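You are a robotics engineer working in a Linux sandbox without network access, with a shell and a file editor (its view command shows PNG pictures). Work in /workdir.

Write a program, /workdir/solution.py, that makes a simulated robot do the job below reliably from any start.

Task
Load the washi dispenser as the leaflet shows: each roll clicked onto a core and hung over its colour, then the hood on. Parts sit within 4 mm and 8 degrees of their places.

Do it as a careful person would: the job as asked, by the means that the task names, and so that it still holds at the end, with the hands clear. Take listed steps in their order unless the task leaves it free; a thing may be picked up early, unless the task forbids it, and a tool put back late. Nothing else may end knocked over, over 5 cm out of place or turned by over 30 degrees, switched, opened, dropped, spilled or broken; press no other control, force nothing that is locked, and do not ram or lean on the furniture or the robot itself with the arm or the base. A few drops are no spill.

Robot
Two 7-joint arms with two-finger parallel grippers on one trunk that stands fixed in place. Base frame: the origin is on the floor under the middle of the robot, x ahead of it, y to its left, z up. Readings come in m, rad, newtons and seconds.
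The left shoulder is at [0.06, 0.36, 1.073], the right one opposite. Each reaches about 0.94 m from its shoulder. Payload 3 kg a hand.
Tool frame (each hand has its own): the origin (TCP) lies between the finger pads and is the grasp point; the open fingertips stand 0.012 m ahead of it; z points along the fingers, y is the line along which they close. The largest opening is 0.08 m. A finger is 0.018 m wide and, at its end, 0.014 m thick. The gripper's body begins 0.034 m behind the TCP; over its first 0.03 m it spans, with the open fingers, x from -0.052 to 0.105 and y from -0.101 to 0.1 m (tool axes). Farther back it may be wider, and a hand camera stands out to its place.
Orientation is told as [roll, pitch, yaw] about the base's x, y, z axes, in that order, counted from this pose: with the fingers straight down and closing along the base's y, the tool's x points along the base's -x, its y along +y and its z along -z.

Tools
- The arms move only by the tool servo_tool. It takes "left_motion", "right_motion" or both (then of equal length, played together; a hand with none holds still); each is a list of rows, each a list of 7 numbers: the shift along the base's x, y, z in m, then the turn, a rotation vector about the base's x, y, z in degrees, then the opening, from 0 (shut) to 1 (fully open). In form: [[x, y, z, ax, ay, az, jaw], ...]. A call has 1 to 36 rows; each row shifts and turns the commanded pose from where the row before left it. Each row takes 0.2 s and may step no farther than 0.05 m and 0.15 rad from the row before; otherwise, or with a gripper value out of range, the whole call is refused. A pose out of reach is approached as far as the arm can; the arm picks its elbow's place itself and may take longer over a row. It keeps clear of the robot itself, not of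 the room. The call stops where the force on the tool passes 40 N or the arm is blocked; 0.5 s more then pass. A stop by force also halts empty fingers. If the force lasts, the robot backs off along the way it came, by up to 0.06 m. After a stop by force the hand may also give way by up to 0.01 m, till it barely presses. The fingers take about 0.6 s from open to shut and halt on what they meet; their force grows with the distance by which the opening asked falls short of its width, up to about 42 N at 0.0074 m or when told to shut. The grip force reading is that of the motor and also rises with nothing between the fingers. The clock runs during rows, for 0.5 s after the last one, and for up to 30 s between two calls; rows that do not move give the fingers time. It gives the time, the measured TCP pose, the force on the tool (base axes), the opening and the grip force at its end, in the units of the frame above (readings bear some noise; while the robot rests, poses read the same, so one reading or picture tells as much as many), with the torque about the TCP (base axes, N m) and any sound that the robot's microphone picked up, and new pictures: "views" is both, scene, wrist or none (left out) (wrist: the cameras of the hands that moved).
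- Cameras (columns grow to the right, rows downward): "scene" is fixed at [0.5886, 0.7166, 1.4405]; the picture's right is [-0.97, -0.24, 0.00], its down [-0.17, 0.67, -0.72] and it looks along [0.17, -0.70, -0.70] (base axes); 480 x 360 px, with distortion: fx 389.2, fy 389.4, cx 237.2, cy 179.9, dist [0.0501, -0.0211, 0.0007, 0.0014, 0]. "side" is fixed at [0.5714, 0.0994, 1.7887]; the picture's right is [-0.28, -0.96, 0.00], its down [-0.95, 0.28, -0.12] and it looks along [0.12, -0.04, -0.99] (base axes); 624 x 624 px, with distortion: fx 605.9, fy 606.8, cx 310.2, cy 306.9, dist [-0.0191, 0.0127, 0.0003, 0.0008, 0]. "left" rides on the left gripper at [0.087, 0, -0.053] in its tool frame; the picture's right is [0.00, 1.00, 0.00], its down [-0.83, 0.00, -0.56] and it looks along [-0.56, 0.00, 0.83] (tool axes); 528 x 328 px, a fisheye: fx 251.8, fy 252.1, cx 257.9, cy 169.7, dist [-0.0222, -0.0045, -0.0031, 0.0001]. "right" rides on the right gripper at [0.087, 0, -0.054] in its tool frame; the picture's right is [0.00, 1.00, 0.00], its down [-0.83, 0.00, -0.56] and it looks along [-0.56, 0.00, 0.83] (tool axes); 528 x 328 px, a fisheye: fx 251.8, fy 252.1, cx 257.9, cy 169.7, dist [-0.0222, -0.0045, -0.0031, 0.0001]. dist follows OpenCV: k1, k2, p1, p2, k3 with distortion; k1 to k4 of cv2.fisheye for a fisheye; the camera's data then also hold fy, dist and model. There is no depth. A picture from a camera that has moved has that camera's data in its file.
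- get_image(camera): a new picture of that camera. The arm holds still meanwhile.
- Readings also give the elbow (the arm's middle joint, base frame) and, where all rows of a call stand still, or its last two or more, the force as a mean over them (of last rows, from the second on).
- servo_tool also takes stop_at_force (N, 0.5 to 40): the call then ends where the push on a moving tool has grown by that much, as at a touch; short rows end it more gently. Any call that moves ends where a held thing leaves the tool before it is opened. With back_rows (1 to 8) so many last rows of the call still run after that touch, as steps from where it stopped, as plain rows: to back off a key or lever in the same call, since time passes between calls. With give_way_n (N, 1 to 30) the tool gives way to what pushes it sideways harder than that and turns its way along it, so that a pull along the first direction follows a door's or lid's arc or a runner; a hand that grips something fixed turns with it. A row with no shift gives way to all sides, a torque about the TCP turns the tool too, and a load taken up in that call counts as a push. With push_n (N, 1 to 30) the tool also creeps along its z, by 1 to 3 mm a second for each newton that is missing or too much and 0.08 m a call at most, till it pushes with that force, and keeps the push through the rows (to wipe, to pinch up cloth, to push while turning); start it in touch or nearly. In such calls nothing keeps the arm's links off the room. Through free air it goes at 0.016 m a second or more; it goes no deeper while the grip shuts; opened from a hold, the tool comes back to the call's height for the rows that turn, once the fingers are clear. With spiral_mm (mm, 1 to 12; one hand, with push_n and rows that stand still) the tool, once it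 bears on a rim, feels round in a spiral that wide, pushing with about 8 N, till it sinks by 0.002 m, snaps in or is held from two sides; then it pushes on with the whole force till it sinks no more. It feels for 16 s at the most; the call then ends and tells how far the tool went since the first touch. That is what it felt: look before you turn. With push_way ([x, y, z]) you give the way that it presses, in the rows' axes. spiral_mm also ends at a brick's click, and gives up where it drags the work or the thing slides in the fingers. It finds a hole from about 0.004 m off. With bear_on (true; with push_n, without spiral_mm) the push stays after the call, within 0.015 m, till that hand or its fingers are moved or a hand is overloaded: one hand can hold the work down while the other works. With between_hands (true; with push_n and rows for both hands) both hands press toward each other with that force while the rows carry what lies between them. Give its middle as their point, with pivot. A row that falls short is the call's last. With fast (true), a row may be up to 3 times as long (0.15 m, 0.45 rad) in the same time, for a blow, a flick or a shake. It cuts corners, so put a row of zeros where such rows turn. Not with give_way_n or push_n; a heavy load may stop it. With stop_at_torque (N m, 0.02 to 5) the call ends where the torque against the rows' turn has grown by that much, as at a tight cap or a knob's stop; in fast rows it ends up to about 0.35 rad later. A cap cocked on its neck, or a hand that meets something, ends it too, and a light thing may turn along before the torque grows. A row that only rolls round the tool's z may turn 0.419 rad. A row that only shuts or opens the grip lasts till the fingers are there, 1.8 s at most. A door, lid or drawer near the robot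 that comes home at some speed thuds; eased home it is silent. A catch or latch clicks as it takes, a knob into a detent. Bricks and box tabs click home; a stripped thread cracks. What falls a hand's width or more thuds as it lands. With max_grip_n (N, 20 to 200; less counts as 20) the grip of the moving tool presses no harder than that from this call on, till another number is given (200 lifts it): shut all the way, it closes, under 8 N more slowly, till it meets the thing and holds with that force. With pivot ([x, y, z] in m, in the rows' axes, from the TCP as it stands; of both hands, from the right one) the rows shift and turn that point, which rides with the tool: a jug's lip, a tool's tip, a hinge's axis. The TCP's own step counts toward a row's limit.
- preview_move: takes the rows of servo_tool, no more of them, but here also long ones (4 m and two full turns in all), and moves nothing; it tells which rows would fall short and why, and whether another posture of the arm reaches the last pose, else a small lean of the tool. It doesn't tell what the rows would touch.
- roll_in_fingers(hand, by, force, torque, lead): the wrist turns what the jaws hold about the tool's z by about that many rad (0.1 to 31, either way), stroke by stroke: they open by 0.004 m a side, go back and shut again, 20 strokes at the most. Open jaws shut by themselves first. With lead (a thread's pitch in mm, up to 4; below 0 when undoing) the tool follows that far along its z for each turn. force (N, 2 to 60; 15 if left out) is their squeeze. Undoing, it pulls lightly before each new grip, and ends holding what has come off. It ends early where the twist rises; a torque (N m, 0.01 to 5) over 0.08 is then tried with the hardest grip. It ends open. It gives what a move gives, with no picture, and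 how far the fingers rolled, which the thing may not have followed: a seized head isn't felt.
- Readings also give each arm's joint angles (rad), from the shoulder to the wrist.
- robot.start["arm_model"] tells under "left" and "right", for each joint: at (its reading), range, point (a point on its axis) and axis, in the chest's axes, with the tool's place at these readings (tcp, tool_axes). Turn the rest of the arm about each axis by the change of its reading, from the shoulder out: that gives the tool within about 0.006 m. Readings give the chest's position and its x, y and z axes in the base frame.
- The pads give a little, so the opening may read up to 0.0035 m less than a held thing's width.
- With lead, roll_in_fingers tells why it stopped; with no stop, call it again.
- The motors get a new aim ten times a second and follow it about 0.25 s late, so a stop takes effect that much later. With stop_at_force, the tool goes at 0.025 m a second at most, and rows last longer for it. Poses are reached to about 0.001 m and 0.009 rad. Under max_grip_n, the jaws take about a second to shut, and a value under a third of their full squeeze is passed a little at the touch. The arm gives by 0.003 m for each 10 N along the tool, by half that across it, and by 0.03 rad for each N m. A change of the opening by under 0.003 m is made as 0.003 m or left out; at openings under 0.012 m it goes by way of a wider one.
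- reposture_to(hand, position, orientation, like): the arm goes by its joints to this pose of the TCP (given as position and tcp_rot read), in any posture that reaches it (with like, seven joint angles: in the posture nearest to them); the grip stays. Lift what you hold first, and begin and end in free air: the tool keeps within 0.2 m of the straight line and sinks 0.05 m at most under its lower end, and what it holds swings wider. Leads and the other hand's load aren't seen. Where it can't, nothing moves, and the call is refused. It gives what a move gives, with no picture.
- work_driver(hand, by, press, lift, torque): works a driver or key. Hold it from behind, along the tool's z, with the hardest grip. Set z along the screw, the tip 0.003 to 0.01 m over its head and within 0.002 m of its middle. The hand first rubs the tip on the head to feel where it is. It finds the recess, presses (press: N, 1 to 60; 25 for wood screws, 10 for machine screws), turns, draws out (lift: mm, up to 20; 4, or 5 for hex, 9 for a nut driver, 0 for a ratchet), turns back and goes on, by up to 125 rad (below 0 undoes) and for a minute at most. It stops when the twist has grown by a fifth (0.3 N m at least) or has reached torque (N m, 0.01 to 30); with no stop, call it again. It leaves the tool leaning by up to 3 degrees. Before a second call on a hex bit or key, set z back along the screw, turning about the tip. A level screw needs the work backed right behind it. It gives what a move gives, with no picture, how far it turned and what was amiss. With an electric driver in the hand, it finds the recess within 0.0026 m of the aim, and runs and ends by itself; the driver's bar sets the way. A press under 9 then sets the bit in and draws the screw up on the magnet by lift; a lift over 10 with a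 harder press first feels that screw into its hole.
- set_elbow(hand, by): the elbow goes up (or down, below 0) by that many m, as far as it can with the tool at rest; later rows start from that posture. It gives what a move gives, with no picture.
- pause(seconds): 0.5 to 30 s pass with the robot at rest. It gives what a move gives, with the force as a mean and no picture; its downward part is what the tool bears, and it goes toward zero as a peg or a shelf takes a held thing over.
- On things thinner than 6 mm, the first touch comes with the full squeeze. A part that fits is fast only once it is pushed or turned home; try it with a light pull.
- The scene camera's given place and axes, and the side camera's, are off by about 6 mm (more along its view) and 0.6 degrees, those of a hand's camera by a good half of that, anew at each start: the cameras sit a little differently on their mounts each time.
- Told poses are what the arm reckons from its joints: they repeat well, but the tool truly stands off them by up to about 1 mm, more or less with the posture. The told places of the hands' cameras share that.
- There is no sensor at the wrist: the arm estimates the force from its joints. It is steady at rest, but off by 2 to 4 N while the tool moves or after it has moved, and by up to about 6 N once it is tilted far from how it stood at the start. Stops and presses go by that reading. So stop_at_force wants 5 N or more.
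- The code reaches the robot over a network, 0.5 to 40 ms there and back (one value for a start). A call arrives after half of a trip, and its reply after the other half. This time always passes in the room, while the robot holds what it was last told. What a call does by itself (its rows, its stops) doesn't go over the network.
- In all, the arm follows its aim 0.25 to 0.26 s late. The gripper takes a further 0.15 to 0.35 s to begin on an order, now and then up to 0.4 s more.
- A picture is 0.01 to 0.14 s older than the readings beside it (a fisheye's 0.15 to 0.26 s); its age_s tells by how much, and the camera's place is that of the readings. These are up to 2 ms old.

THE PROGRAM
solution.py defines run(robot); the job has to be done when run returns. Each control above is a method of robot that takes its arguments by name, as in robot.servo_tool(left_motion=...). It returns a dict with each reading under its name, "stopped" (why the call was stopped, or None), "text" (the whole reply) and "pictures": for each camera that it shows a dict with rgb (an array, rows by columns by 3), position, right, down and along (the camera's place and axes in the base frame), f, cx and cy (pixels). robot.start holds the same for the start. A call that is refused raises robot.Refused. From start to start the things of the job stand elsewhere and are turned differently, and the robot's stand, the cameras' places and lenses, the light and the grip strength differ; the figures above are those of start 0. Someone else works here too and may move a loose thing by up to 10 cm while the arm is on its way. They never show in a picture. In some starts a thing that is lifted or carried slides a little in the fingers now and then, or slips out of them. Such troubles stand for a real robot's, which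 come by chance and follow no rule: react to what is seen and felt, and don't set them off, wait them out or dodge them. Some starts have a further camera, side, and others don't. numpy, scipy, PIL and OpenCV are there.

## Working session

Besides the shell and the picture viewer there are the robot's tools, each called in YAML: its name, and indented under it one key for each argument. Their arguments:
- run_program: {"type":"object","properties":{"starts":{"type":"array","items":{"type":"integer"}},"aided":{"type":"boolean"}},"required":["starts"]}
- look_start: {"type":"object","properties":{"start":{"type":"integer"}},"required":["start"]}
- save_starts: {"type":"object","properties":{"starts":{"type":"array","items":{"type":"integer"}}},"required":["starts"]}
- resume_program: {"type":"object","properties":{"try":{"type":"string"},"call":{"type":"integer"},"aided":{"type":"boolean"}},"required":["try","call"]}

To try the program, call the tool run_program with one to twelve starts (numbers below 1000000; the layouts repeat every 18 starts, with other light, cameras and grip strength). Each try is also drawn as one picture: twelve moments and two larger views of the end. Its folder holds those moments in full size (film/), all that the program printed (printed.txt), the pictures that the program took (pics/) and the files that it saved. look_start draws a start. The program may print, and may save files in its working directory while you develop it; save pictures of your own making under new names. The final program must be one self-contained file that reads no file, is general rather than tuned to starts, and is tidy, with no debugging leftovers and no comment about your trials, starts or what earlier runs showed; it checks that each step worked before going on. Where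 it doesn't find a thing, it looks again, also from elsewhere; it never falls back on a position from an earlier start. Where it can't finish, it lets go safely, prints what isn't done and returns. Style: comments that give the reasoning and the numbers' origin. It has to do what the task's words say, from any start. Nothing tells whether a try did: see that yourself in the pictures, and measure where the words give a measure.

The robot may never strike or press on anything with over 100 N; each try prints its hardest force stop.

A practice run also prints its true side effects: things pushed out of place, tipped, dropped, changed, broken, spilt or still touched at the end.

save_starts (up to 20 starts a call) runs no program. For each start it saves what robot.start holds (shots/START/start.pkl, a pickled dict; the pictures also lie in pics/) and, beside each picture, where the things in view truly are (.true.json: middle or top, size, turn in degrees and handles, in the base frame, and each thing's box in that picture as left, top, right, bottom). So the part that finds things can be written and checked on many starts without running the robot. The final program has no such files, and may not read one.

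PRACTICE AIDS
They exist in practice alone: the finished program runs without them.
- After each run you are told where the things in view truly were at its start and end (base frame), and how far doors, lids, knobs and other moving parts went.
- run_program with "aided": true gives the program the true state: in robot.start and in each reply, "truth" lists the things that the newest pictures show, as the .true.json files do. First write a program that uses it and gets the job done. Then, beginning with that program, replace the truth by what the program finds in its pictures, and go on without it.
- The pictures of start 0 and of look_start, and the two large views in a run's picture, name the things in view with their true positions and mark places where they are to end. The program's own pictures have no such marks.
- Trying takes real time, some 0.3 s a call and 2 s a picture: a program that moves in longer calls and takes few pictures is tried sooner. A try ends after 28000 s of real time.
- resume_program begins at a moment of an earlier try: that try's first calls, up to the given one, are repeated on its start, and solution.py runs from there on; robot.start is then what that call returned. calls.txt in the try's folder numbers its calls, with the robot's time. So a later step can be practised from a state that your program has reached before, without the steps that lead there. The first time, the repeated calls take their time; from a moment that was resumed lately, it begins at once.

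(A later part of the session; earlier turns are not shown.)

```bash
cd /workdir && cat src/c_vision.py; cat v/t3.py; cat dev/vis.py
```

```text
# ---------------------------------------------------------------------------------------------------------------------
# Pictures: what colour a pixel is, where an outline runs, and the pose that puts the outline there
# ---------------------------------------------------------------------------------------------------------------------
# log(R/G) and log(B/G) of the materials under white light, read from pictures of them. The hood's knob is "yellow".
CHROMA = {"white": (0, 0), "board": (-0.125, -0.06), "wood": (0.16, -0.345),
          "red": (0.68, -0.085), "orange": (0.42, -0.32), "yellow": (0.17, -0.68),
          "green": (-0.155, -0.29), "blue": (-0.305, 0.18), "purple": (0.245, 0.28)}
WIDE, NARROW = (6, 4, 3, 2, 1.5), (3, 2, 1.5)       # how many pixels off an edge is sought, round by round


class View:
    """One picture of a hand camera."""

    def __init__(self, arm, picture):
        self.arm, self.tool, self.width, self.lens = arm, arm.pose, arm.width, picture
        self.rgb = cv2.GaussianBlur(picture["rgb"].astype(np.float32), (0, 0), 0.6)
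        # The lens lights a circle of 1.05 rad about its axis; within it, the fingers hide what lies behind them.
        self.clear = np.zeros(self.rgb.shape[:2], np.float32)
        cv2.circle(self.clear, (round(picture["cx"]), round(picture["cy"])), round(0.99 * picture["f"]), 1, -1)
        self.clear[:2] = self.clear[-18:] = 0
        for side in (-1, 1):
            pad = grid((-10, 10), (-1, 18), (13.5, -14))
            link = grid((-14, 14), (14, 38), (-8, -36))
            for finger in (pad, link):
                self.cover(apply(self.tool, (finger * MM + arm.width / 2 * Y) * (1, side, 1)))
        self.balance()

    def cover(self, points):
        """Marks what these points surround as hidden."""
        cv2.fillConvexPoly(self.clear, cv2.convexHull(self.project(points).round().astype(np.int32)), 0)

    def balance(self):
        """Takes the camera's colour cast out. `shares` then tells how well each pixel fits each material."""
        log = np.log(self.rgb * self.arm.gains + 4)
        chroma = log[..., ::2] - log[..., 1:2]
        fits = []
        for own in np.float32(list(CHROMA.values())):
            # Glare pales a colour and shade deepens it, by about a third; its hue stays.
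            depth = np.clip(chroma @ own / (own @ own + 1e-9), 0.72, 1.8)
            fits.append(np.exp(-np.sum((chroma - depth[..., None] * own) ** 2, axis=-1) / (2 * 0.06 ** 2)))
        self.shares = dict(zip(CHROMA, fits / (np.sum(fits, axis=0) + 0.01)))
        # A clear wall has no colour, but dims what is behind it by a tenth or so: only steps in this layer mean anything.
        self.shares["glass"] = -6 * log.mean(axis=-1)

    @property
    def camera(self):
        return self.tool @ self.arm.mount

    def project(self, points, camera=None):
        """The pixels of points, by OpenCV's fisheye model."""
        camera = self.camera if camera is None else camera
        local = (points - camera[:3, 3]) @ camera[:3, :3]
        off_axis = np.hypot(local[..., 0], local[..., 1]) + 1e-12
        theta = np.minimum(np.arctan2(off_axis, local[..., 2]), 1.5)
        scale = theta * np.polyval([*self.lens["dist"][::-1], 1], theta ** 2) / off_axis
        return local[..., :2] * scale[..., None] * (self.lens["f"], self.lens["fy"]) + (self.lens["cx"], self.lens["cy"])

    @staticmethod
    def read(layer, pixels):
        """The values of a picture-sized layer at the pixels (at least two axes of them); 0 outside."""
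        where = pixels.reshape(len(pixels), -1, 2).astype(np.float32)
        return cv2.remap(layer, where, None, cv2.INTER_LINEAR).reshape(pixels.shape[:-1] + layer.shape[2:])

    def shows(self, points, blocks=()):
        """Which of the points are in the picture and behind neither the hand nor any of the blocks."""
        shown = self.read(self.clear, self.project(points)[None])[0] > 0.99
        if blocks:
            sight = unit(self.camera[:3, 3] - points)[:, None] * np.arange(2, 90, 4)[:, None] * MM
            shown &= clearance(points[:, None] + sight, blocks) > 0
        return shown

    def scale(self, point):
        """The length that one pixel spans at the point."""
        return np.linalg.norm(point - self.camera[:3, 3]) / self.lens["f"]


@dataclass
class Part:
    """A convex part of a thing. The parts of one thing are stacked along its z."""
    corners: np.ndarray
    material: str
    side: int = 1               # 1: the material lies inside the outline, -1: outside
    skirt: float = 0.0          # a side wall this high lies under it, whose foot could be taken for the outline


def along_ring(ring, spacing):
    """Evenly spaced points on a closed line, and the way along it at each."""
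    steps = np.roll(ring, -1, axis=0) - ring
    ends = np.cumsum(np.linalg.norm(steps, axis=1))
    count = int(np.clip(ends[-1] / spacing, 8, 200))
    at = (np.arange(count) + 0.5) * ends[-1] / count
    index = np.searchsorted(ends, at)
    along = unit(steps[index])
    return ring[index] + steps[index] - along * (ends[index] - at)[:, None], along


def outlines(parts, view, pose, spacing):
    """The stretches of outline where the camera should see a material end, `spacing` pixels from point to point.

    Yields the material, the points, the way along the outline and the way toward the material, in the base frame.
    """
    eye = (view.camera[:3, 3] - pose[:3, 3]) @ pose[:3, :3]
    # Of stacked parts, one can only hide those that lie farther along z from the eye.
    parts = sorted(parts, key=lambda part: max(part.corners[:, 2].min() - eye[2], eye[2] - part.corners[:, 2].max()))
    rings, walls = [], []
    for part in parts:
        rays = part.corners - eye
        local = rays @ around(eye, unit(rays).mean(axis=0))[:3, :3]
        ring = cv2.convexHull(np.float32(1e3 * local[:, :2] / local[:, 2:]), returnPoints=False).ravel()
        rings.append(part.corners[ring])
        walls.append(unit(np.cross(rays[ring], np.roll(rays[ring], -1, axis=0))))
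    pixel = view.scale(pose[:3, 3])
    for rank, part in enumerate(parts):
        points, along = along_ring(rings[rank], spacing * pixel)
        inward = part.side * unit(np.cross(points - eye, along))
        stretches = {}
        open_ = part.skirt * inward[:, 2] < 0.6 * pixel
        for other_rank, other in enumerate(parts):
            # Outlines less than two pixels apart blur into one, so neither of them is used.
            inside = (unit(points - eye) @ walls[other_rank].T).min(axis=1) * view.lens["f"]
            if other.material == "glass":
                open_ &= (inside > 2) | (other_rank >= rank)        # it hides nothing
            elif other is not part:
                if other_rank > rank and other.material != part.material:
                    stretches[other.material] = stretches.get(other.material, False) | open_ & (inside > 2)
                open_ &= inside < -2
        stretches[None] = open_
        for behind, chosen in stretches.items():
            # Shade greys the white parts, so a colour next to them tells their outline better.
            material, side = (behind, -1) if behind and part.material == "white" else (part.material, 1)
            if chosen.any():
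                yield material, apply(pose, points[chosen]), along[chosen] @ pose[:3, :3].T, side * inward[chosen] @ pose[:3, :3].T


def scan(parts, views, poses, shifts, gap, count=1):
    """Tries each pose at each shift. Returns the `count` poses, each at its best shift, that explain most outline.

    The two sides of an outline are read `gap` away from it, so that is how finely the tries have to be spaced.
    """
    scores = np.zeros((len(poses), len(shifts)))
    for score, pose in zip(scores, poses):
        for view in views:
            for material, points, _, inward in outlines(parts, view, pose, 9):
                inner, outer = (view.project(points + side * gap * inward + shifts[:, None]) for side in (1, -1))
                contrast = view.read(view.shares[material], inner) - view.read(view.shares[material], outer)
                score += np.sum((np.clip(contrast, -1, 1) - 0.1) * view.read(view.clear, outer), axis=1)
    return [shift(shifts[scores[best].argmax()]) @ poses[best] for best in np.argsort(-scores.max(axis=1))[:count]]


@dataclass
class Edges:
    """Where one view shows the outline of a thing: each point of the thing lies on a line normal . pixel = level."""
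    view: View
    points: np.ndarray      # in the thing's frame
    normals: np.ndarray
    levels: np.ndarray
    shown: int              # how many points of the outline were in sight, found or not ...
    total: int              # ... and how many it has

    def misses(self, pose, camera=None):
        return np.sum(self.view.project(apply(pose, self.points), camera) * self.normals, axis=1) - self.levels


def find_edges(parts, view, pose, reach, blocks):
    """Looks across the outline, `reach` pixels either way, for the sharpest change of colour where the material ends."""
    across = np.arange(-reach - 2, reach + 2.1, 0.5)
    found, shown, total = [np.empty((0, 6))], 0, 0
    for material, points, along, inward in outlines(parts, view, pose, 3.5):
        total += len(points)
        usable = view.shows(points, blocks)
        points, along, inward = points[usable], along[usable], inward[usable]
        if not len(points):
            continue
        shown += len(points)
        pixels = view.project(points)
        tangents = unit(view.project(points + 1e-4 * along) - pixels)
        normals = tangents[:, ::-1] * (1, -1)
        normals *= np.sign(np.sum(normals * (view.project(points + 1e-4 * inward) - pixels), axis=1))[:, None]
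        strip = (pixels[:, None, None] + normals[:, None, None] * across[:, None, None]
                 + tangents[:, None, None] * np.array([[-1.2], [0], [1.2]]))
        colour, share = (view.read(layer, strip).mean(axis=2) for layer in (view.rgb, view.shares[material]))
        change = np.linalg.norm(colour[:, 4:-2] - colour[:, 2:-4], axis=-1)     # one sample more than `ends` each way
        ends = np.clip(share[:, 8:] - share[:, :-8], 0, 0.6)
        peaks = (change[:, 1:-1] >= change[:, :-2]) & (change[:, 1:-1] > change[:, 2:])
        rating = peaks * (ends > 0.2) * ends * change[:, 1:-1] * np.exp(-0.5 * (across[4:-4] / reach) ** 2)
        rows = np.flatnonzero(rating.max(axis=1) > 0)
        best = rating[rows].argmax(axis=1)
        before, peak, after = (change[rows, best + step] for step in range(3))
        offset = across[best + 4] + 0.25 * (before - after) / (before - 2 * peak + after)   # the top of a parabola
        found.append(np.column_stack([(points[rows] - pose[:3, 3]) @ pose[:3, :3], normals[rows],
                                      np.sum(pixels[rows] * normals[rows], axis=1) + offset]))
    found = np.vstack(found)
    return Edges(view, found[:, :3], found[:, 3:5], found[:, 5], shown, total)


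def nudge(change):
    """A small motion: a shift in m and a rotation vector in degrees."""
    pose = shift(change[:3])
    pose[:3, :3] = cv2.Rodrigues(np.radians(change[3:]))[0]
    return pose


def settle(misses, values, tolerance):
    """Gauss-Newton steps toward values that make the misses (pixels) small. Each value is in units of its own prior
    spread about 0; a miss counts less and less past `tolerance`, as it is then likely another thing's edge."""
    for _ in range(3):
        now = misses(values)
        slopes = np.array([misses(values + step) - now for step in 1e-3 * np.eye(len(values))]) / 1e-3
        weighted = slopes / (tolerance ** 2 + now ** 2 + now ** 4 / (4 * tolerance ** 2))
        values = values - np.linalg.solve(weighted @ slopes.T + np.eye(len(values)), weighted @ now + values)
    return values


@dataclass
class Sighting:
    pose: np.ndarray
    agreement: float        # the share of the outline in sight that was found where the pose has it
    sight: float            # the share of the outline that was in sight
    evidence: float         # points found, less half of those missed


def fit(parts, views, guess, spread, blocks=(), reaches=WIDE):
    """Refines a pose. `spread` says how far it may be off along (mm) and about (degrees) each of its own axes."""
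    spread = np.multiply(spread, (MM, MM, MM, 1, 1, 1))
    values = np.zeros(6)

    def misses(trial):
        return np.concatenate([[], *(each.misses(guess @ nudge(trial * spread)) for each in edges)])

    for reach in reaches:
        edges = [find_edges(parts, view, guess @ nudge(values * spread), reach, blocks) for view in views]
        values = settle(misses, values, 0.4 * reach)
    shown = sum(each.shown for each in edges)
    hits = np.sum(np.abs(misses(values)) < 1.2)
    return Sighting(guess @ nudge(values * spread), hits / max(shown, 1), shown / max(sum(each.total for each in edges), 1),
                    hits - (shown - hits) / 2)


def best_fit(parts, views, guesses, spread, blocks=(), reaches=WIDE):
    return max((fit(parts, views, guess, spread, blocks, reaches) for guess in guesses), key=lambda found: found.evidence)


import re,glob,sys
for f in sorted(glob.glob(f'runs/{sys.argv[1]}_*/log.txt')):
    L=open(f).read().split('\n'); print('==',f[5:-8],L[-2][:60] if L[-2] else L[-3][:80])
    for i,l in enumerate(L):
        if 'STRESS' in l or 'left the tool' in l or 'thing le' in l:
            plan=[x for x in L[:i] if x.startswith('PLAN') and 'none' not in x][-1]
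            nxt=[j for j in range(i,len(L)) if L[j].startswith('PLAN')]
            s=[x for x in L[i:(nxt or [len(L)])[0]] if 'search' in x]
            t=re.search(r'\(\[(.*?)\], (\d+)\)',s[-1]) if s else None
            m=re.search(r'\((\S+ \S+) .*?-> \((\S+ \S+) .*h (\S+)',plan)
            n=[L[j] for j in nxt[:3] if 'none' not in L[j]]
            print(i+1,l[19:].strip() if 'STRESS' in l else 'NATURAL '+plan.split()[3],'|',plan.split()[2][:11],m[1],'->',m[2],m[3],'| looks',len(s),t and (t[1],t[2]),'| next',n and re.sub(r' \(.*','',n[0][11:]))
import sys,glob,pickle,json,os,time
for _f in ('a_head','b_arm','c_vision','d_things','e_plan','f_eyes'):
    if os.path.exists(f'src/{_f}.py'): exec(compile(open(f'src/{_f}.py').read(),f'src/{_f}.py','exec'))
np.set_printoptions(suppress=True,linewidth=200)
def load(f): return pickle.load(open(f,'rb'))
def told(p):
    T=shift(p['position']); T[:3,:3]=Rotation.from_matrix(np.transpose([p['right'],p['down'],p['along']])).as_matrix(); return T
class FArm:
    def __init__(s,side): s.side=side; s.mount=None; s.gains=np.ones(3,np.float32)
def mkview(d,arms):
    a=arms[d['cam']]; a.pose=d['tool']; a.width=d['width']
    if a.mount is None: a.mount=np.linalg.inv(a.pose)@told(d['pic'])
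    v=View(a,d['pic']); v.d=d; return v
def truth(d,name):
    t=[t for t in d['truth'] if t['name'].startswith(name)]
    return t[0] if t else None
def canvas(v,sc=2):
    im=v.lens['rgb'][...,::-1].copy(); im[v.clear<0.5]=(im[v.clear<0.5]*0.6+(60,0,60)).astype(np.uint8)
    return cv2.resize(im,None,fx=sc,fy=sc,interpolation=cv2.INTER_CUBIC)
def dots(im,px,col,sc=2,r=1):
    for p in px: cv2.circle(im,(int((p[0]+.5)*sc*8-4),int((p[1]+.5)*sc*8-4)),r*8,col,-1,cv2.LINE_AA,3)
def draw(im,v,parts,pose,sc=2,blocks=()):
    for part,P,_,inw in outlines(parts,v,pose,3.5):
        s=v.shows(P,blocks); dots(im,v.project(P[s]),(255,0,255),sc); dots(im,v.project(P[~s]),(0,0,0),sc)
def sheet(ims,cols,out='v/m.png'):
    H=max(i.shape[0] for i in ims); W=max(i.shape[1] for i in ims)
    ims=[np.pad(i,((0,H-i.shape[0]),(0,W-i.shape[1]),(0,0))) for i in ims]
    while len(ims)%cols: ims.append(ims[0]*0)
    cv2.imwrite(out,np.vstack([np.hstack(ims[i:i+cols]) for i in range(0,len(ims),cols)]))
PAL=dict(white=(255,255,255),board=(60,70,60),wood=(70,110,140),red=(0,0,255),orange=(0,140,255),yellow=(0,255,255),green=(0,220,0),blue=(255,140,0),purple=(220,0,180))
def classes(v): return sum(v.shares[k][...,None]*np.array(c) for k,c in PAL.items()).clip(0,255).astype(np.uint8)
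RUNS=[r for r in sorted(glob.glob('runs/006_*')+glob.glob('runs/009_*')) if len(glob.glob(r+'/v*.pkl'))>10]
def begin(run):
    arms={s:FArm(s) for s in('left','right')}; D=[load(f) for f in sorted(glob.glob(f'{run}/v*.pkl'))]
    eyes=Eyes(None,list(arms.values()),Scene()); over=[mkview(d,arms) for d in D[:2]]
    f=eyes.find_board(over); return arms,D,eyes,over,f
def first(D,name): return [truth(d,name) for d in D if truth(d,name)][0]
def yawof(T): return np.degrees(np.arctan2(-T[0,1],T[1,1]))
def ready(run):
    """calibrated arms and scene; views made afresh"""
    c=f'v/cal_{run[5:]}.pkl'
    if os.path.exists(c):
        arms={s:FArm(s) for s in('left','right')}; D=[load(f) for f in sorted(glob.glob(f'{run}/v*.pkl'))]
        eyes=Eyes(None,list(arms.values()),Scene()); m,g,eyes.scene.board,eyes.scene.dispenser.pose=load(c)
        for s in arms: arms[s].mount=m[s]; arms[s].gains=g[s]
    else:
        arms,D,eyes,over,f=begin(run); V=[mkview(d,arms) for d in D[2:] if 'survey' in d['tag']]; sc=eyes.scene
        sc.dispenser.pose=eyes.search(sc.dispenser,V[:2]+over,False).pose; eyes.calibrate([e for e in map(eyes.gauge,V) if e],over)
        pickle.dump(({s:a.mount for s,a in arms.items()},{s:a.gains for s,a in arms.items()},sc.board,sc.dispenser.pose),open(c,'wb'))
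    return arms,D,eyes
def true_hood(d,board):
    t=truth(d,'dust'); R=spin(Z,t['yaw']-90)
    if t['tilt']>2: R=R@spin(Y,t['tilt']*np.sign(R[0,0])*np.sign(t['centre'][0]-board[0,3]))
    return shift(t['centre'])@R@shift((0,0,0.033))
```

```bash
cd /workdir && mkdir -p v/bak4 && cp src/*.py v/bak4/ && python v/t3.py 018 | cut -c1-230; ls runs | tr '\n' ' '
```

```text
== 018_start0 <run_path>.Unfinished: no grip gets at the green roll
51 red roll True row 2 of 11 [0.617 0.154 0.837] | toward_bay< 0.618 0.154 -> 0.740 0.154 0.837 | looks 2 ('0.618, 0.154, 0.771', '90') | next toward_bay<advance red roll 0.1s left cost 0.6
63 red roll True row 10 of 11 [0.74  0.154 0.837] | toward_bay< 0.617 0.154 -> 0.740 0.154 0.837 | looks 2 ('0.74, 0.152, 0.786', '90') | next toward_bay<advance red roll 0.1s left cost 0.3
75 red roll True row 3 of 4 [0.74  0.154 0.837] | toward_bay< 0.740 0.153 -> 0.740 0.154 0.837 | looks 2 ('0.741, 0.152, 0.786', '90') | next toward_bay<advance red roll 0.2s left cost 1.6
175 yellow roll True row 10 of 34 [0.671 0.269 0.841] | toward_bay< 0.688 0.317 -> 0.618 0.112 0.841 | looks 2 ('0.68, 0.272, 0.763', '9') | next toward_bay<advance yellow roll 2.8s left cost 8.6
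223 green roll False row 4 of 30 [ 0.66  -0.144  0.844] | toward_core 0.659 -0.146 -> 0.779 0.319 0.844 | looks 2 ('0.66, -0.146, 0.756', '0') | next toward_core<advance green roll 0.3s left cost 1.0
247 NATURAL green | toward_bay< 0.777 0.316 -> 0.618 0.092 0.861 | looks 2 ('0.718, 0.269, 0.771', '90') | next []
284 blue roll True row 10 of 21 [0.685 0.22  0.831] | toward_bay< 0.779 0.398 -> 0.618 0.092 0.831 | looks 2 ('0.684, 0.273, 0.768', '35') | next []
== 018_start1 DONE t=1036 cpu 79 views 125
43 red roll True row 19 of 26 [0.476 0.112 0.821] | toward_bay< 0.538 0.190 -> 0.469 0.103 0.821 | looks 2 ('0.48, 0.142, 0.763', '19') | next toward_bay<advance red roll 0.2s right cost 5.8
99 orange roll False row 6 of 23 [ 0.554 -0.117  0.846] | toward_core 0.548 -0.143 -> 0.631 0.192 0.846 | looks 2 ('0.552, -0.127, 0.756', '0') | next toward_core<advance orange roll 0.3s left cost 0.9
123 orange roll True row 17 of 26 [0.508 0.082 0.851] | toward_bay< 0.629 0.193 -> 0.487 0.063 0.851 | looks 2 ('0.503, 0.041, 0.763', '161') | next toward_bay<advance orange roll 4.2s right cost 8.5
174 yellow roll True row 32 of 35 [ 0.689 -0.077  0.832] | toward_bay< 0.538 0.267 -> 0.689 -0.077 0.861 | looks 2 ('0.669, -0.075, 0.771', '90') | next toward_bay<advance yellow roll 0.1s right cost 2.2
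186 yellow roll True row 4 of 11 [ 0.654 -0.052  0.837] | toward_bay< 0.669 -0.075 -> 0.590 0.040 0.837 | looks 2 ('0.672, -0.069, 0.771', '90') | next toward_bay<advance yellow roll 0.2s right cost 2.0
294 purple roll False row 3 of 10 [ 0.467 -0.136  0.845] | toward_core 0.469 -0.134 -> 0.449 -0.223 0.845 | looks 2 ('0.468, -0.135, 0.756', '0') | next toward_core<advance purple roll 0.2s right cost 0.7
306 purple roll False row 5 of 10 [ 0.461 -0.166  0.846] | toward_core 0.468 -0.135 -> 0.449 -0.223 0.846 | looks 2 ('0.465, -0.143, 0.756', '0') | next toward_core<advance purple roll 0.2s left cost 0.7
376 purple roll True row 5 of 10 [ 0.54  -0.063  0.837] | toward_bay< 0.489 -0.075 -> 0.591 -0.052 0.837 | looks 2 ('0.526, -0.067, 0.771', '90') | next toward_bay<advance purple roll 0.1s left cost 3.5
421 orange roll True row 3 of 4 [0.59  0.072 0.837] | toward_bay< 0.590 0.073 -> 0.590 0.072 0.837 | looks 2 ('0.59, 0.071, 0.786', '90') | next toward_bay<advance orange roll 1.1s left cost 4.0
== 018_start10 DONE t=886 cpu 89 views 100
112 yellow roll True row 4 of 36 [0.591 0.312 0.862] | toward_bay< 0.589 0.317 -> 0.739 -0.027 0.862 | looks 2 ('0.59, 0.318, 0.79', '0') | next toward_bay<advance yellow roll 0.9s right cost 3.7
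124 yellow roll True row 15 of 35 [0.656 0.164 0.862] | toward_bay< 0.588 0.317 -> 0.739 -0.027 0.862 | looks 2 ('0.737, 0.167, 0.763', '161') | next toward_bay<advance yellow roll 13.4s left cost 7.4
145 yellow roll True row 12 of 13 [0.639 0.091 0.838] | toward_bay< 0.739 0.195 -> 0.639 0.091 0.848 | looks 2 ('0.639, 0.091, 0.786', '90') | next toward_bay<advance yellow roll 0.1s left cost 1.5
264 purple roll False row 11 of 29 [0.761 0.092 0.849] | toward_core 0.825 -0.016 -> 0.585 0.397 0.849 | looks 2 ('0.775, 0.071, 0.756', '0') | next toward_core<advance purple roll 0.2s left cost 1.1
276 purple roll False row 13 of 24 [0.675 0.247 0.846] | toward_core 0.776 0.072 -> 0.590 0.396 0.846 | looks 2 ('0.705, 0.184, 0.756', '180') | next toward_core<advance purple roll 0.2s left cost 1.8
288 purple roll False row 18 of 18 [0.59  0.396 0.846] | toward_core 0.706 0.185 -> 0.590 0.396 0.846 | looks 2 ('0.589, 0.397, 0.791', '180') | next toward_core<advance purple roll 0.2s left cost 0.1
353 hood  row 7 of 13 [0.577 0.046 0.896] | cover 0.491 0.003 -> 0.639 0.076 0.896 | looks 2 ('0.552, 0.035, 0.788', '0') | next cover hood 0.3s left cost 1.2
== 018_start2 <run_path>.Unfinished: no grip gets at the yellow roll
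51 red roll True row 5 of 11 [0.566 0.179 0.837] | toward_bay< 0.518 0.195 -> 0.640 0.153 0.837 | looks 2 ('0.546, 0.186, 0.771', '90') | next toward_bay<advance red roll 0.1s right cost 0.6
63 red roll True row 8 of 9 [0.64  0.153 0.837] | toward_bay< 0.546 0.186 -> 0.640 0.153 0.837 | looks 2 ('0.702, 0.09, 0.763', '19') | next toward_bay<advance red roll 0.1s left cost 15.8
99 orange roll False row 10 of 33 [ 0.556 -0.148  0.844] | toward_core 0.549 -0.236 -> 0.590 0.318 0.844 | looks 2 ('0.556, -0.16, 0.756', '0') | next toward_core<advance orange roll 0.3s left cost 1.1
167 yellow roll True row 4 of 11 [0.559 0.014 0.838] | toward_bay< 0.539 -0.006 -> 0.640 0.090 0.838 | looks 2 ('0.547, 0.0, 0.771', '90') | next toward_bay<advance yellow roll 0.1s left cost 1.7
179 yellow roll True row 5 of 11 [0.583 0.036 0.838] | toward_bay< 0.547 0.000 -> 0.640 0.090 0.838 | looks 6 ('0.308, 0.034, 0.022', '90') | next []
212 green roll False row 12 of 33 [ 0.677 -0.106  0.848] | toward_core 0.677 -0.243 -> 0.676 0.317 0.848 | looks 2 ('0.682, -0.118, 0.756', '0') | next []
293 blue roll True row 16 of 28 [0.578 0.091 0.841] | toward_bay< 0.681 0.399 -> 0.539 -0.028 0.841 | looks 2 ('0.579, 0.129, 0.763', '19') | next []
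308 blue roll True row 11 of 24 [0.56  0.065 0.821] | toward_bay< 0.580 0.130 -> 0.539 -0.008 0.821 | looks 2 ('0.576, 0.091, 0.763', '19') | next []
399 purple roll True row 3 of 10 [ 0.549 -0.023  0.837] | toward_bay< 0.539 -0.025 -> 0.640 -0.002 0.837 | looks 2 ('0.542, -0.024, 0.771', '90') | next []
== 018_start3 <run_path>.Unfinished: no grip gets at the blue roll
108 yellow roll False row 5 of 26 [ 0.52  -0.261  0.844] | toward_core 0.520 -0.272 -> 0.539 0.142 0.844 | looks 2 ('0.519, -0.268, 0.756', '0') | next toward_core<advance yellow roll 0.3s right cost 0.9
120 yellow roll False row 6 of 26 [ 0.521 -0.245  0.845] | toward_core 0.520 -0.268 -> 0.539 0.142 0.845 | looks 2 ('0.52, -0.255, 0.756', '0') | next toward_core<advance yellow roll 0.3s right cost 0.9
173 NATURAL green | toward_core 0.630 -0.346 -> 0.540 0.218 0.845 | looks 2 ('0.611, -0.223, 0.756', '0') | next toward_core<advance green roll 0.3s right cost 1.0
232 blue roll True row 19 of 36 [0.507 0.029 0.861] | toward_bay< 0.537 0.294 -> 0.489 -0.127 0.861 | looks 2 ('0.536, 0.027, 0.771', '90') | next []
269 purple roll True row 26 of 37 [ 0.593 -0.155  0.861] | toward_bay< 0.627 0.294 -> 0.589 -0.207 0.861 | looks 2 ('0.586, -0.241, 0.763', '19') | next []
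285 purple roll True row 5 of 36 [ 0.589 -0.241  0.822] | toward_bay< 0.588 -0.241 -> 0.592 -0.205 0.822 | looks 2 ('0.59, -0.237, 0.763', '19') | next []
== 018_start5       play right 3 aim [ 0.4208 -0.0468  0.9392] err [-0.4  
155 yellow roll False row 21 of 22 [0.48  0.219 0.845] | toward_core 0.351 -0.092 -> 0.480 0.219 0.845 | looks 2 ('0.475, 0.221, 0.799', '32') | next toward_core<advance yellow roll 0.3s right cost 0.7
204 yellow roll True row 24 of 43 [0.371 0.052 0.881] | toward_bay< 0.480 0.216 -> 0.319 -0.027 0.881 | looks 2 ('0.386, 0.071, 0.769', '16') | next toward_bay<advance yellow roll 0.1s right cost 10.3
274 green roll True row 39 of 40 [ 0.439 -0.207  0.821] | toward_bay< 0.390 0.216 -> 0.439 -0.207 0.861 | looks 2 ('0.444, -0.205, 0.771', '90') | next toward_bay<advance green roll 0.1s left cost 2.1
336 blue roll True row 13 of 25 [0.359 0.028 0.831] | toward_bay< 0.392 0.298 -> 0.339 -0.127 0.831 | looks 2 ('0.375, 0.119, 0.772', '113') | next toward_bay<advance blue roll 0.1s left cost 1.1
377 purple roll False row 8 of 18 [0.393 0.148 0.846] | toward_core 0.350 0.075 -> 0.480 0.297 0.846 | looks 2 ('0.359, 0.093, 0.756', '180') | next toward_core<advance purple roll 0.3s left cost 1.2
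479 hood  row 2 of 10 [ 0.55  -0.025  0.895] | cover 0.550 -0.025 -> 0.439 -0.025 0.895 | looks 2 ('0.552, -0.025, 0.788', '0') | next cover hood 0.3s right cost 1.4
== 018_start6 <run_path>.Unfinished: no grip gets at the red roll
44 red roll True row 14 of 26 [0.544 0.085 0.822] | toward_bay< 0.588 0.141 -> 0.518 0.053 0.822 | looks 2 ('0.534, 0.114, 0.763', '19') | next toward_bay<advance red roll 0.1s right cost 9.6
66 red roll True row 2 of 11 [0.515 0.056 0.838] | toward_bay< 0.518 0.055 -> 0.641 0.054 0.838 | looks 2 ('0.515, 0.055, 0.771', '90') | next toward_bay<advance red roll 0.1s right cost 0.5
78 red roll True row 7 of 11 [0.616 0.054 0.838] | toward_bay< 0.515 0.056 -> 0.641 0.054 0.838 | looks 2 ('0.583, 0.054, 0.771', '90') | next []
93 orange roll False row 11 of 24 [0.676 0.004 0.848] | toward_core 0.730 -0.130 -> 0.590 0.219 0.848 | looks 2 ('0.683, -0.009, 0.764', '20') | next []
135 orange roll True row 13 of 29 [0.552 0.105 0.832] | toward_bay< 0.588 0.217 -> 0.518 -0.007 0.832 | looks 2 ('0.539, 0.113, 0.763', '19') | next []
162 orange roll True row 7 of 13 [ 0.59  -0.022  0.838] | toward_bay< 0.519 -0.085 -> 0.640 0.022 0.838 | looks 2 ('0.26, 0.002, 0.022', '90') | next []
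448 yellow roll True row 10 of 11 [ 0.64  -0.009  0.838] | toward_bay< 0.518 -0.006 -> 0.640 -0.009 0.838 | looks 2 ('0.639, -0.01, 0.786', '90') | next []
496 green roll False row 29 of 38 [0.597 0.22  0.847] | toward_core 0.676 -0.345 -> 0.587 0.294 0.847 | looks 2 ('0.637, 0.184, 0.756', '180') | next []
577 blue roll False row 22 of 34 [0.701 0.063 0.849] | toward_core 0.767 -0.343 -> 0.676 0.217 0.849 | looks 2 ('0.706, 0.054, 0.756', '0') | next []
595 blue roll False row 11 of 14 [0.681 0.213 0.847] | toward_core 0.705 0.054 -> 0.680 0.219 0.847 | looks 2 ('0.688, 0.167, 0.771', '125') | next []
== 018_start9 <run_path>.Unfinished: no grip gets at the yellow roll
131 yellow roll True row 4 of 11 [ 0.558 -0.086  0.838] | toward_bay< 0.537 -0.106 -> 0.640 -0.009 0.838 | looks 2 ('0.574, -0.046, 0.763', '19') | next toward_bay<advance yellow roll 0.1s left cost 12.9
144 yellow roll True row 10 of 27 [ 0.552 -0.042  0.827] | toward_bay< 0.568 -0.046 -> 0.515 -0.033 0.827 | looks 2 ('0.542, -0.032, 0.763', '19') | next toward_bay<advance yellow roll 1.1s left cost 5.7
165 yellow roll True row 10 of 11 [ 0.64  -0.009  0.838] | toward_bay< 0.517 -0.026 -> 0.640 -0.009 0.838 | looks 4 ('0.467, 0.025, 0.022', '90') | next []
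246 green roll True row 9 of 11 [ 0.64  -0.041  0.838] | toward_bay< 0.518 -0.046 -> 0.640 -0.041 0.838 | looks 2 ('0.64, -0.039, 0.786', '90') | next []
268 green roll True row 3 of 4 [ 0.64  -0.041  0.838] | toward_bay< 0.640 -0.040 -> 0.640 -0.041 0.838 | looks 3 ('0.879, -0.036, 0.762', '90') | next []
002_start0 003_start0 004_start0 005_start0 005_start15 006_start0 006_start1 006_start2 006_start3 006_start4 006_start5 007_start0 008_start0 009_start24 009_start25 009_start26 009_start27 009_start28 009_start29 009_start30 009_start31 009_start32 009_start33 009_start34 009_start35 010_start2 011_start2 012_start2 013_start2 014_start0 014_start1 014_start3 014_start4 014_start5 014_start6 015_start4 016_start6 017_start10 017_start11 017_start12 017_start13 017_start14 017_start15 017_start16 017_start17 017_start4 017_start7 017_start8 017_start9 018_start0 018_start1 018_start10 018_start2 018_start3 018_start5 018_start6 018_start9 
```

View /workdir/start0/pics/000_side.png

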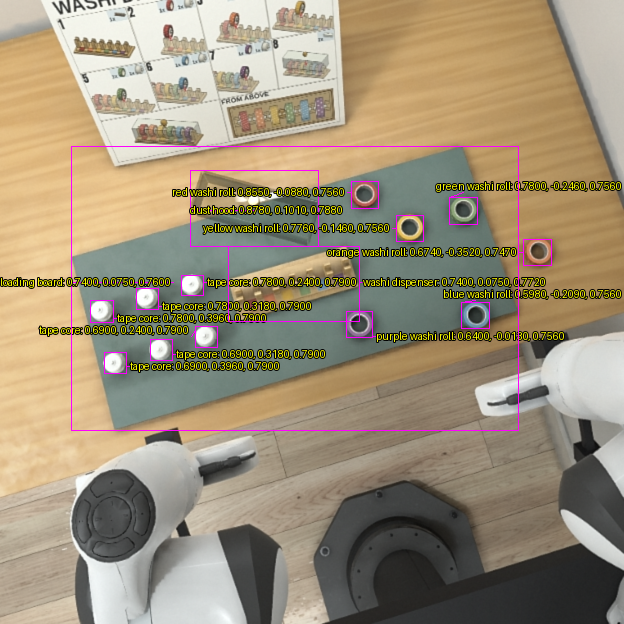

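```bash
cd /workdir && python v/t3.py 014 | cut -c1-230; python v/t3.py 017 | cut -c1-230; tail -5 runs/018_start5/log.txt | cut -c1-200; ls shots | tr '\n' ' '
```

```text
== 014_start0 DONE t=764 cpu 66 views 87
69 NATURAL orange | shift_aside 0.674 -0.351 -> 0.659 -0.146 0.811 | looks 2 ('0.668, -0.273, 0.756', '0') | next shift_aside<advance orange roll 1.3s right cost 2.6
134 NATURAL yellow | advance 0.680 -0.106 -> 0.689 0.319 0.844 | looks 2 ('0.682, -0.088, 0.756', '0') | next advance yellow roll 0.2s left cost 1.1
200 NATURAL green | advance 0.680 -0.106 -> 0.779 0.319 0.844 | looks 2 ('0.689, -0.074, 0.756', '0') | next advance green roll 0.2s left cost 1.0
== 014_start1 DONE t=594 cpu 28 views 66
== 014_start3 DONE t=611 cpu 34 views 72
== 014_start4 <run_path>.Unfinished: there is no core for the purple roll
211 NATURAL blue | shift_aside 0.827 -0.366 -> 0.658 -0.146 0.811 | looks 2 ('0.663, -0.152, 0.756', '0') | next advance blue roll 0.3s left cost 0.9
223 NATURAL blue | advance 0.663 -0.152 -> 0.780 0.397 0.845 | looks 2 ('0.721, 0.347, 0.756', '180') | next advance blue roll 0.1s left cost 2.9
499 NATURAL purple | advance 0.679 -0.106 -> 0.722 0.346 0.844 | looks 2 ('0.68, -0.106, 0.756', '0') | next  advance purple roll 0.2s left cost 1.9
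573 NATURAL purple | advance 0.679 -0.107 -> 0.721 0.343 0.846 | looks 2 ('0.681, -0.105, 0.756', '0') | next  advance purple roll 0.3s left cost 3.3
929 NATURAL purple | advance 0.683 -0.101 -> 0.702 0.346 0.844 | looks 2 ('0.699, 0.283, 0.756', '0') | next  advance purple roll 0.1s left cost 1.3
1605 NATURAL purple | advance 0.617 0.049 -> 0.624 0.088 0.846 | looks 2 ('0.619, 0.052, 0.756', '0') | next []
== 014_start5 DONE t=617 cpu 38 views 71
== 014_start6 DONE t=615 cpu 39 views 71
== 017_start10 <run_path>.Unfinished: too many steps went wrong
115 NATURAL yellow | stand<advan 0.677 0.239 -> 0.739 -0.008 0.831 | looks 2 ('0.791, 0.001, 0.771', '90') | next hang<advance yellow roll 0.1s right cost 2.4
156 NATURAL green | stand<advan 0.679 0.322 -> 0.519 0.273 0.831 | looks 2 ('0.549, 0.231, 0.763', '161') | next hang<advance green roll 0.2s right cost 12.7
== 017_start11 DONE t=630 cpu 39 views 70
== 017_start12 DONE t=629 cpu 34 views 70
174 NATURAL blue | advance 0.461 -0.159 -> 0.540 0.347 0.844 | looks 2 ('0.494, 0.045, 0.756', '0') | next advance blue roll 0.2s left cost 0.9
== 017_start13 DONE t=612 cpu 37 views 65
== 017_start14 DONE t=823 cpu 127 views 82
== 017_start15 DONE t=555 cpu 36 views 68
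== 017_start16 DONE t=592 cpu 36 views 68
== 017_start17 DONE t=748 cpu 64 views 82
114 NATURAL yellow | shift_aside 0.705 -0.351 -> 0.609 -0.206 0.812 | looks 2 ('0.611, -0.208, 0.756', '0') | next advance yellow roll 0.3s left cost 1.2
165 NATURAL green | shift_aside 0.730 -0.246 -> 0.649 -0.166 0.812 | looks 2 ('0.672, -0.189, 0.756', '0') | next advance green roll 0.3s left cost 1.7
== 017_start4 DONE t=821 cpu 94 views 89
81 NATURAL orange | stand<advan 0.779 0.241 -> 0.639 -0.008 0.841 | looks 2 ('0.78, 0.24, 0.79', '0') | next stand<advance orange roll 3.6s left cost 6.4
145 NATURAL yellow | stand<advan 0.689 0.317 -> 0.639 -0.008 0.841 | looks 2 ('0.689, 0.318, 0.79', '0') | next stand<advance yellow roll 0.6s left cost 4.6
197 NATURAL green | advance 0.659 -0.145 -> 0.780 0.319 0.845 | looks 2 ('0.669, -0.113, 0.756', '0') | next advance green roll 0.3s left cost 0.7
== 017_start7 DONE t=693 cpu 56 views 75
65 NATURAL orange | advance 0.815 -0.053 -> 0.639 0.217 0.847 | looks 2 ('0.814, -0.052, 0.756', '0') | next advance orange roll 0.2s right cost 1.8
133 NATURAL yellow | hang<advanc 0.590 -0.107 -> 0.690 -0.010 0.838 | looks 2 ('0.625, -0.107, 0.771', '90') | next hang<advance yellow roll 0.1s left cost 3.5
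== 017_start8 DONE t=625 cpu 32 views 70
== 017_start9 DONE t=562 cpu 30 views 64
      play right 17 aim [ 0.4209 -0.0468  0.9218] err [-0.3 -0.1 -0.1] F [0.2, 1.3, 0.6] w 0.0464 ['hardest press of base, trunk or arm so far: 31 N']
  view 89 look<look_around<cover right [ 0.421 -0.047  0.922]
    knob [ 0.4 -0.1 -1.2] ag 0.81
DONE t=796 cpu 68 views 89
      play right 3 aim [ 0.4208 -0.0468  0.9392] err [-0.4  0.   0. ] F [0.5, 0.4, -0.3] w 0.0464 ['hardest press of base, trunk or arm so far: 31 N']
0 1 10 11 12 13 14 15 16 17 2 3 4 5 6 7 8 9 
```

```bash
cd /workdir && for f in runs/01[4-8]_*/log.txt; do n=$(grep -n -m1 'hardest press' $f | cut -d: -f1); if [ -n "$n" ]; then echo "== $f $n"; sed -n "$((n-6)),$((n+2))p" $f | cut -c1-220; fi; done
```

```text
== runs/018_start5/log.txt 43
      play right 1 aim [0.4802 0.1398 0.7963] err [-0.   0.3  0.5] F [1.7, 2.6, 0.8] w 0.0429 
PLAN t=85 toward_bay<advance red roll 2.8s right cost 5.4 (0.480 0.139 0.793 yaw 90 th -38 sl 0) -> (0.499 -0.187 0.773 yaw -90 th 52 sl -0) h 0.881
  view 18 pick right [0.48  0.138 0.847]
    confirm red roll True ag 1.00 sight 1.00 (0.4799 0.1400 0.7905 t0) moved 0.8 mm 0.2 deg err [-0.1 -0.   0.5] tilt 0
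      play right 1 12 aim [0.4799 0.1381 0.7929] err [ 0.1  0.2 -0.5] F [-1.3, 0.5, 1.5] w 0.0638 
      play right 1 aim [0.4799 0.1381 0.7929] err [ 0.2  0.2 -0.6] F [-1.3, 0.7, 1.9] w 0.0432 
      play right 45 aim [ 0.4994 -0.1874  0.8212] err [ -7.5 128.9  61. ] F [-1.0, -0.5, 0.2] w 0.0432 ['the right forearm leant on something, up to 57 N', 'hardest press of base, trunk or arm so far: 31 N', 'stopped in 
      play right 25 aim [0.4801 0.1383 0.8812] err [ 0.1  0.8 -0.1] F [-1.1, 0.1, -0.9] w 0.0432 ['hardest press of base, trunk or arm so far: 31 N']
      play right 6 aim [0.4801 0.1383 0.8173] err [ 0.1  0.2 -0.3] F [-0.5, 0.2, -0.1] w 0.0432 ['hardest press of base, trunk or arm so far: 31 N']
```

```bash
cd /workdir && sed -n 36,60p runs/018_start5/log.txt | cut -c1-400; ls runs/018_start5 | head -20; grep -n -i -E 'lean|forearm' runs/018_start5/*.txt | head -5 | cut -c1-400; sed -n 55,75p runs/018_start5/calls.txt | cut -c1-250
```

```text
      play right 1 23 aim [0.4802 0.1398 0.7793] err [ 0.3  0.3 17.5] F [0.3, 1.9, 0.0] w 0.0429 ['heard: snap', 'stopped in row 1 (right hand): the force on the tool changed by as muc']
      play right 1 aim [0.4802 0.1398 0.7963] err [-0.   0.3  0.5] F [1.7, 2.6, 0.8] w 0.0429 
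PLAN t=85 toward_bay<advance red roll 2.8s right cost 5.4 (0.480 0.139 0.793 yaw 90 th -38 sl 0) -> (0.499 -0.187 0.773 yaw -90 th 52 sl -0) h 0.881
  view 18 pick right [0.48  0.138 0.847]
    confirm red roll True ag 1.00 sight 1.00 (0.4799 0.1400 0.7905 t0) moved 0.8 mm 0.2 deg err [-0.1 -0.   0.5] tilt 0
      play right 1 12 aim [0.4799 0.1381 0.7929] err [ 0.1  0.2 -0.5] F [-1.3, 0.5, 1.5] w 0.0638 
      play right 1 aim [0.4799 0.1381 0.7929] err [ 0.2  0.2 -0.6] F [-1.3, 0.7, 1.9] w 0.0432 
      play right 45 aim [ 0.4994 -0.1874  0.8212] err [ -7.5 128.9  61. ] F [-1.0, -0.5, 0.2] w 0.0432 ['the right forearm leant on something, up to 57 N', 'hardest press of base, trunk or arm so far: 31 N', 'stopped in row 27 (right hand): the arm was blocked (forearm on someth']
      play right 25 aim [0.4801 0.1383 0.8812] err [ 0.1  0.8 -0.1] F [-1.1, 0.1, -0.9] w 0.0432 ['hardest press of base, trunk or arm so far: 31 N']
      play right 6 aim [0.4801 0.1383 0.8173] err [ 0.1  0.2 -0.3] F [-0.5, 0.2, -0.1] w 0.0432 ['hardest press of base, trunk or arm so far: 31 N']
      play right 1 6 aim [0.4801 0.1383 0.7883] err [0.6 0.6 4.1] F [-0.7, 0.1, 2.0] w 0.0432 ['hardest press of base, trunk or arm so far: 31 N', 'stopped in row 1 (right hand): the force on the tool changed by as muc']
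    lower 0.1 
      play right 1 aim [0.4807 0.1389 0.7924] err [-0.1  0.  -0.1] F [-1.1, 0.3, 1.5] w 0.0452 ['hardest press of base, trunk or arm so far: 31 N']
      play right 1 aim [0.4807 0.1389 0.7924] err [-0.1  0.   0. ] F [-1.0, 0.2, 1.7] w 0.0641 ['hardest press of base, trunk or arm so far: 31 N']
      play right 4 aim [0.4807 0.1389 0.8474] err [-0.2 -0.1 -0.7] F [-1.5, 0.2, 0.3] w 0.0641 ['hardest press of base, trunk or arm so far: 31 N']
PLAN t=120 toward_bay<advance red roll 5.0s left cost 5.7 (0.482 0.140 0.793 yaw 160 th -45 sl -0) -> (0.318 0.153 0.773 yaw -135 th 45 sl -0) h 0.841
      play right 6 aim [0.4806 0.1389 0.9392] err [-0.9 -0.4 -0.4] F [-1.5, 0.3, -1.7] w 0.0641 ['hardest press of base, trunk or arm so far: 31 N']
      play left 3 aim [0.3602 0.3404 1.1004] err [-0.4 -0.5 -0.3] F [0.5, -0.4, -1.6] w 0.0641 ['hardest press of base, trunk or arm so far: 31 N']
      play left 6 aim [0.4825 0.1398 0.8478] err [ 0.1 -0.1  0.1] F [0.4, 0.5, -2.6] w 0.0641 ['hardest press of base, trunk or arm so far: 31 N']
  view 19 pick left [0.483 0.14  0.848]
    confirm red roll True ag 0.90 sight 1.00 (0.4810 0.1409 0.7901 t0) moved 0.8 mm 0.2 deg err [1.  0.9 0.1] tilt 0
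      play left 4 aim [0.483  0.1402 0.8172] err [ 0.3 -0.2  0.3] F [1.1, 0.8, -3.4] w 0.0641 ['hardest press of base, trunk or arm so far: 31 N']
      play left 1 12 aim [0.483  0.1402 0.7922] err [ 0.9 -0.2 -0.3] F [0.4, 0.8, -3.4] w 0.0641 ['hardest press of base, trunk or arm so far: 31 N']
      play left 1 aim [0.483  0.1402 0.7922] err [0.5 0.1 0. ] F [1.4, 0.7, -4.0] w 0.0429 ['hardest press of base, trunk or arm so far: 31 N']
      play left 27 aim [0.3176 0.1534 0.8214] err [0.5 0.3 0.3] F [-0.6, -0.6, -1.0] w 0.0429 ['hardest press of base, trunk or arm so far: 31 N']
calls.txt
film
film.png
log.txt
pics
printed.txt
solution.py
v001.pkl
v002.pkl
v003.pkl
v004.pkl
v005.pkl
v006.pkl
v007.pkl
v008.pkl
v009.pkl
v010.pkl
v011.pkl
v012.pkl
v013.pkl
runs/018_start5/log.txt:43:      play right 45 aim [ 0.4994 -0.1874  0.8212] err [ -7.5 128.9  61. ] F [-1.0, -0.5, 0.2] w 0.0432 ['the right forearm leant on something, up to 57 N', 'hardest press of base, trunk or arm so far: 31 N', 'stopped in row 27 (right hand): the arm was blocked (forearm on someth']
55 95.4 s servo_tool
56 96.9 s servo_tool
57 98.5 s servo_tool
58 107.0 s servo_tool
59 112.5 s servo_tool
60 114.2 s servo_tool
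61 116.1 s servo_tool
62 117.5 s servo_tool
63 118.6 s servo_tool
64 119.9 s servo_tool
65 126.7 s servo_tool
66 129.8 s reposture_to
67 131.1 s servo_tool
68 135.9 s reposture_to
69 137.6 s servo_tool
70 137.7 s get_image
71 139.1 s servo_tool
72 140.7 s servo_tool
73 142.3 s servo_tool
74 148.2 s servo_tool
75 148.2 s get_image
```

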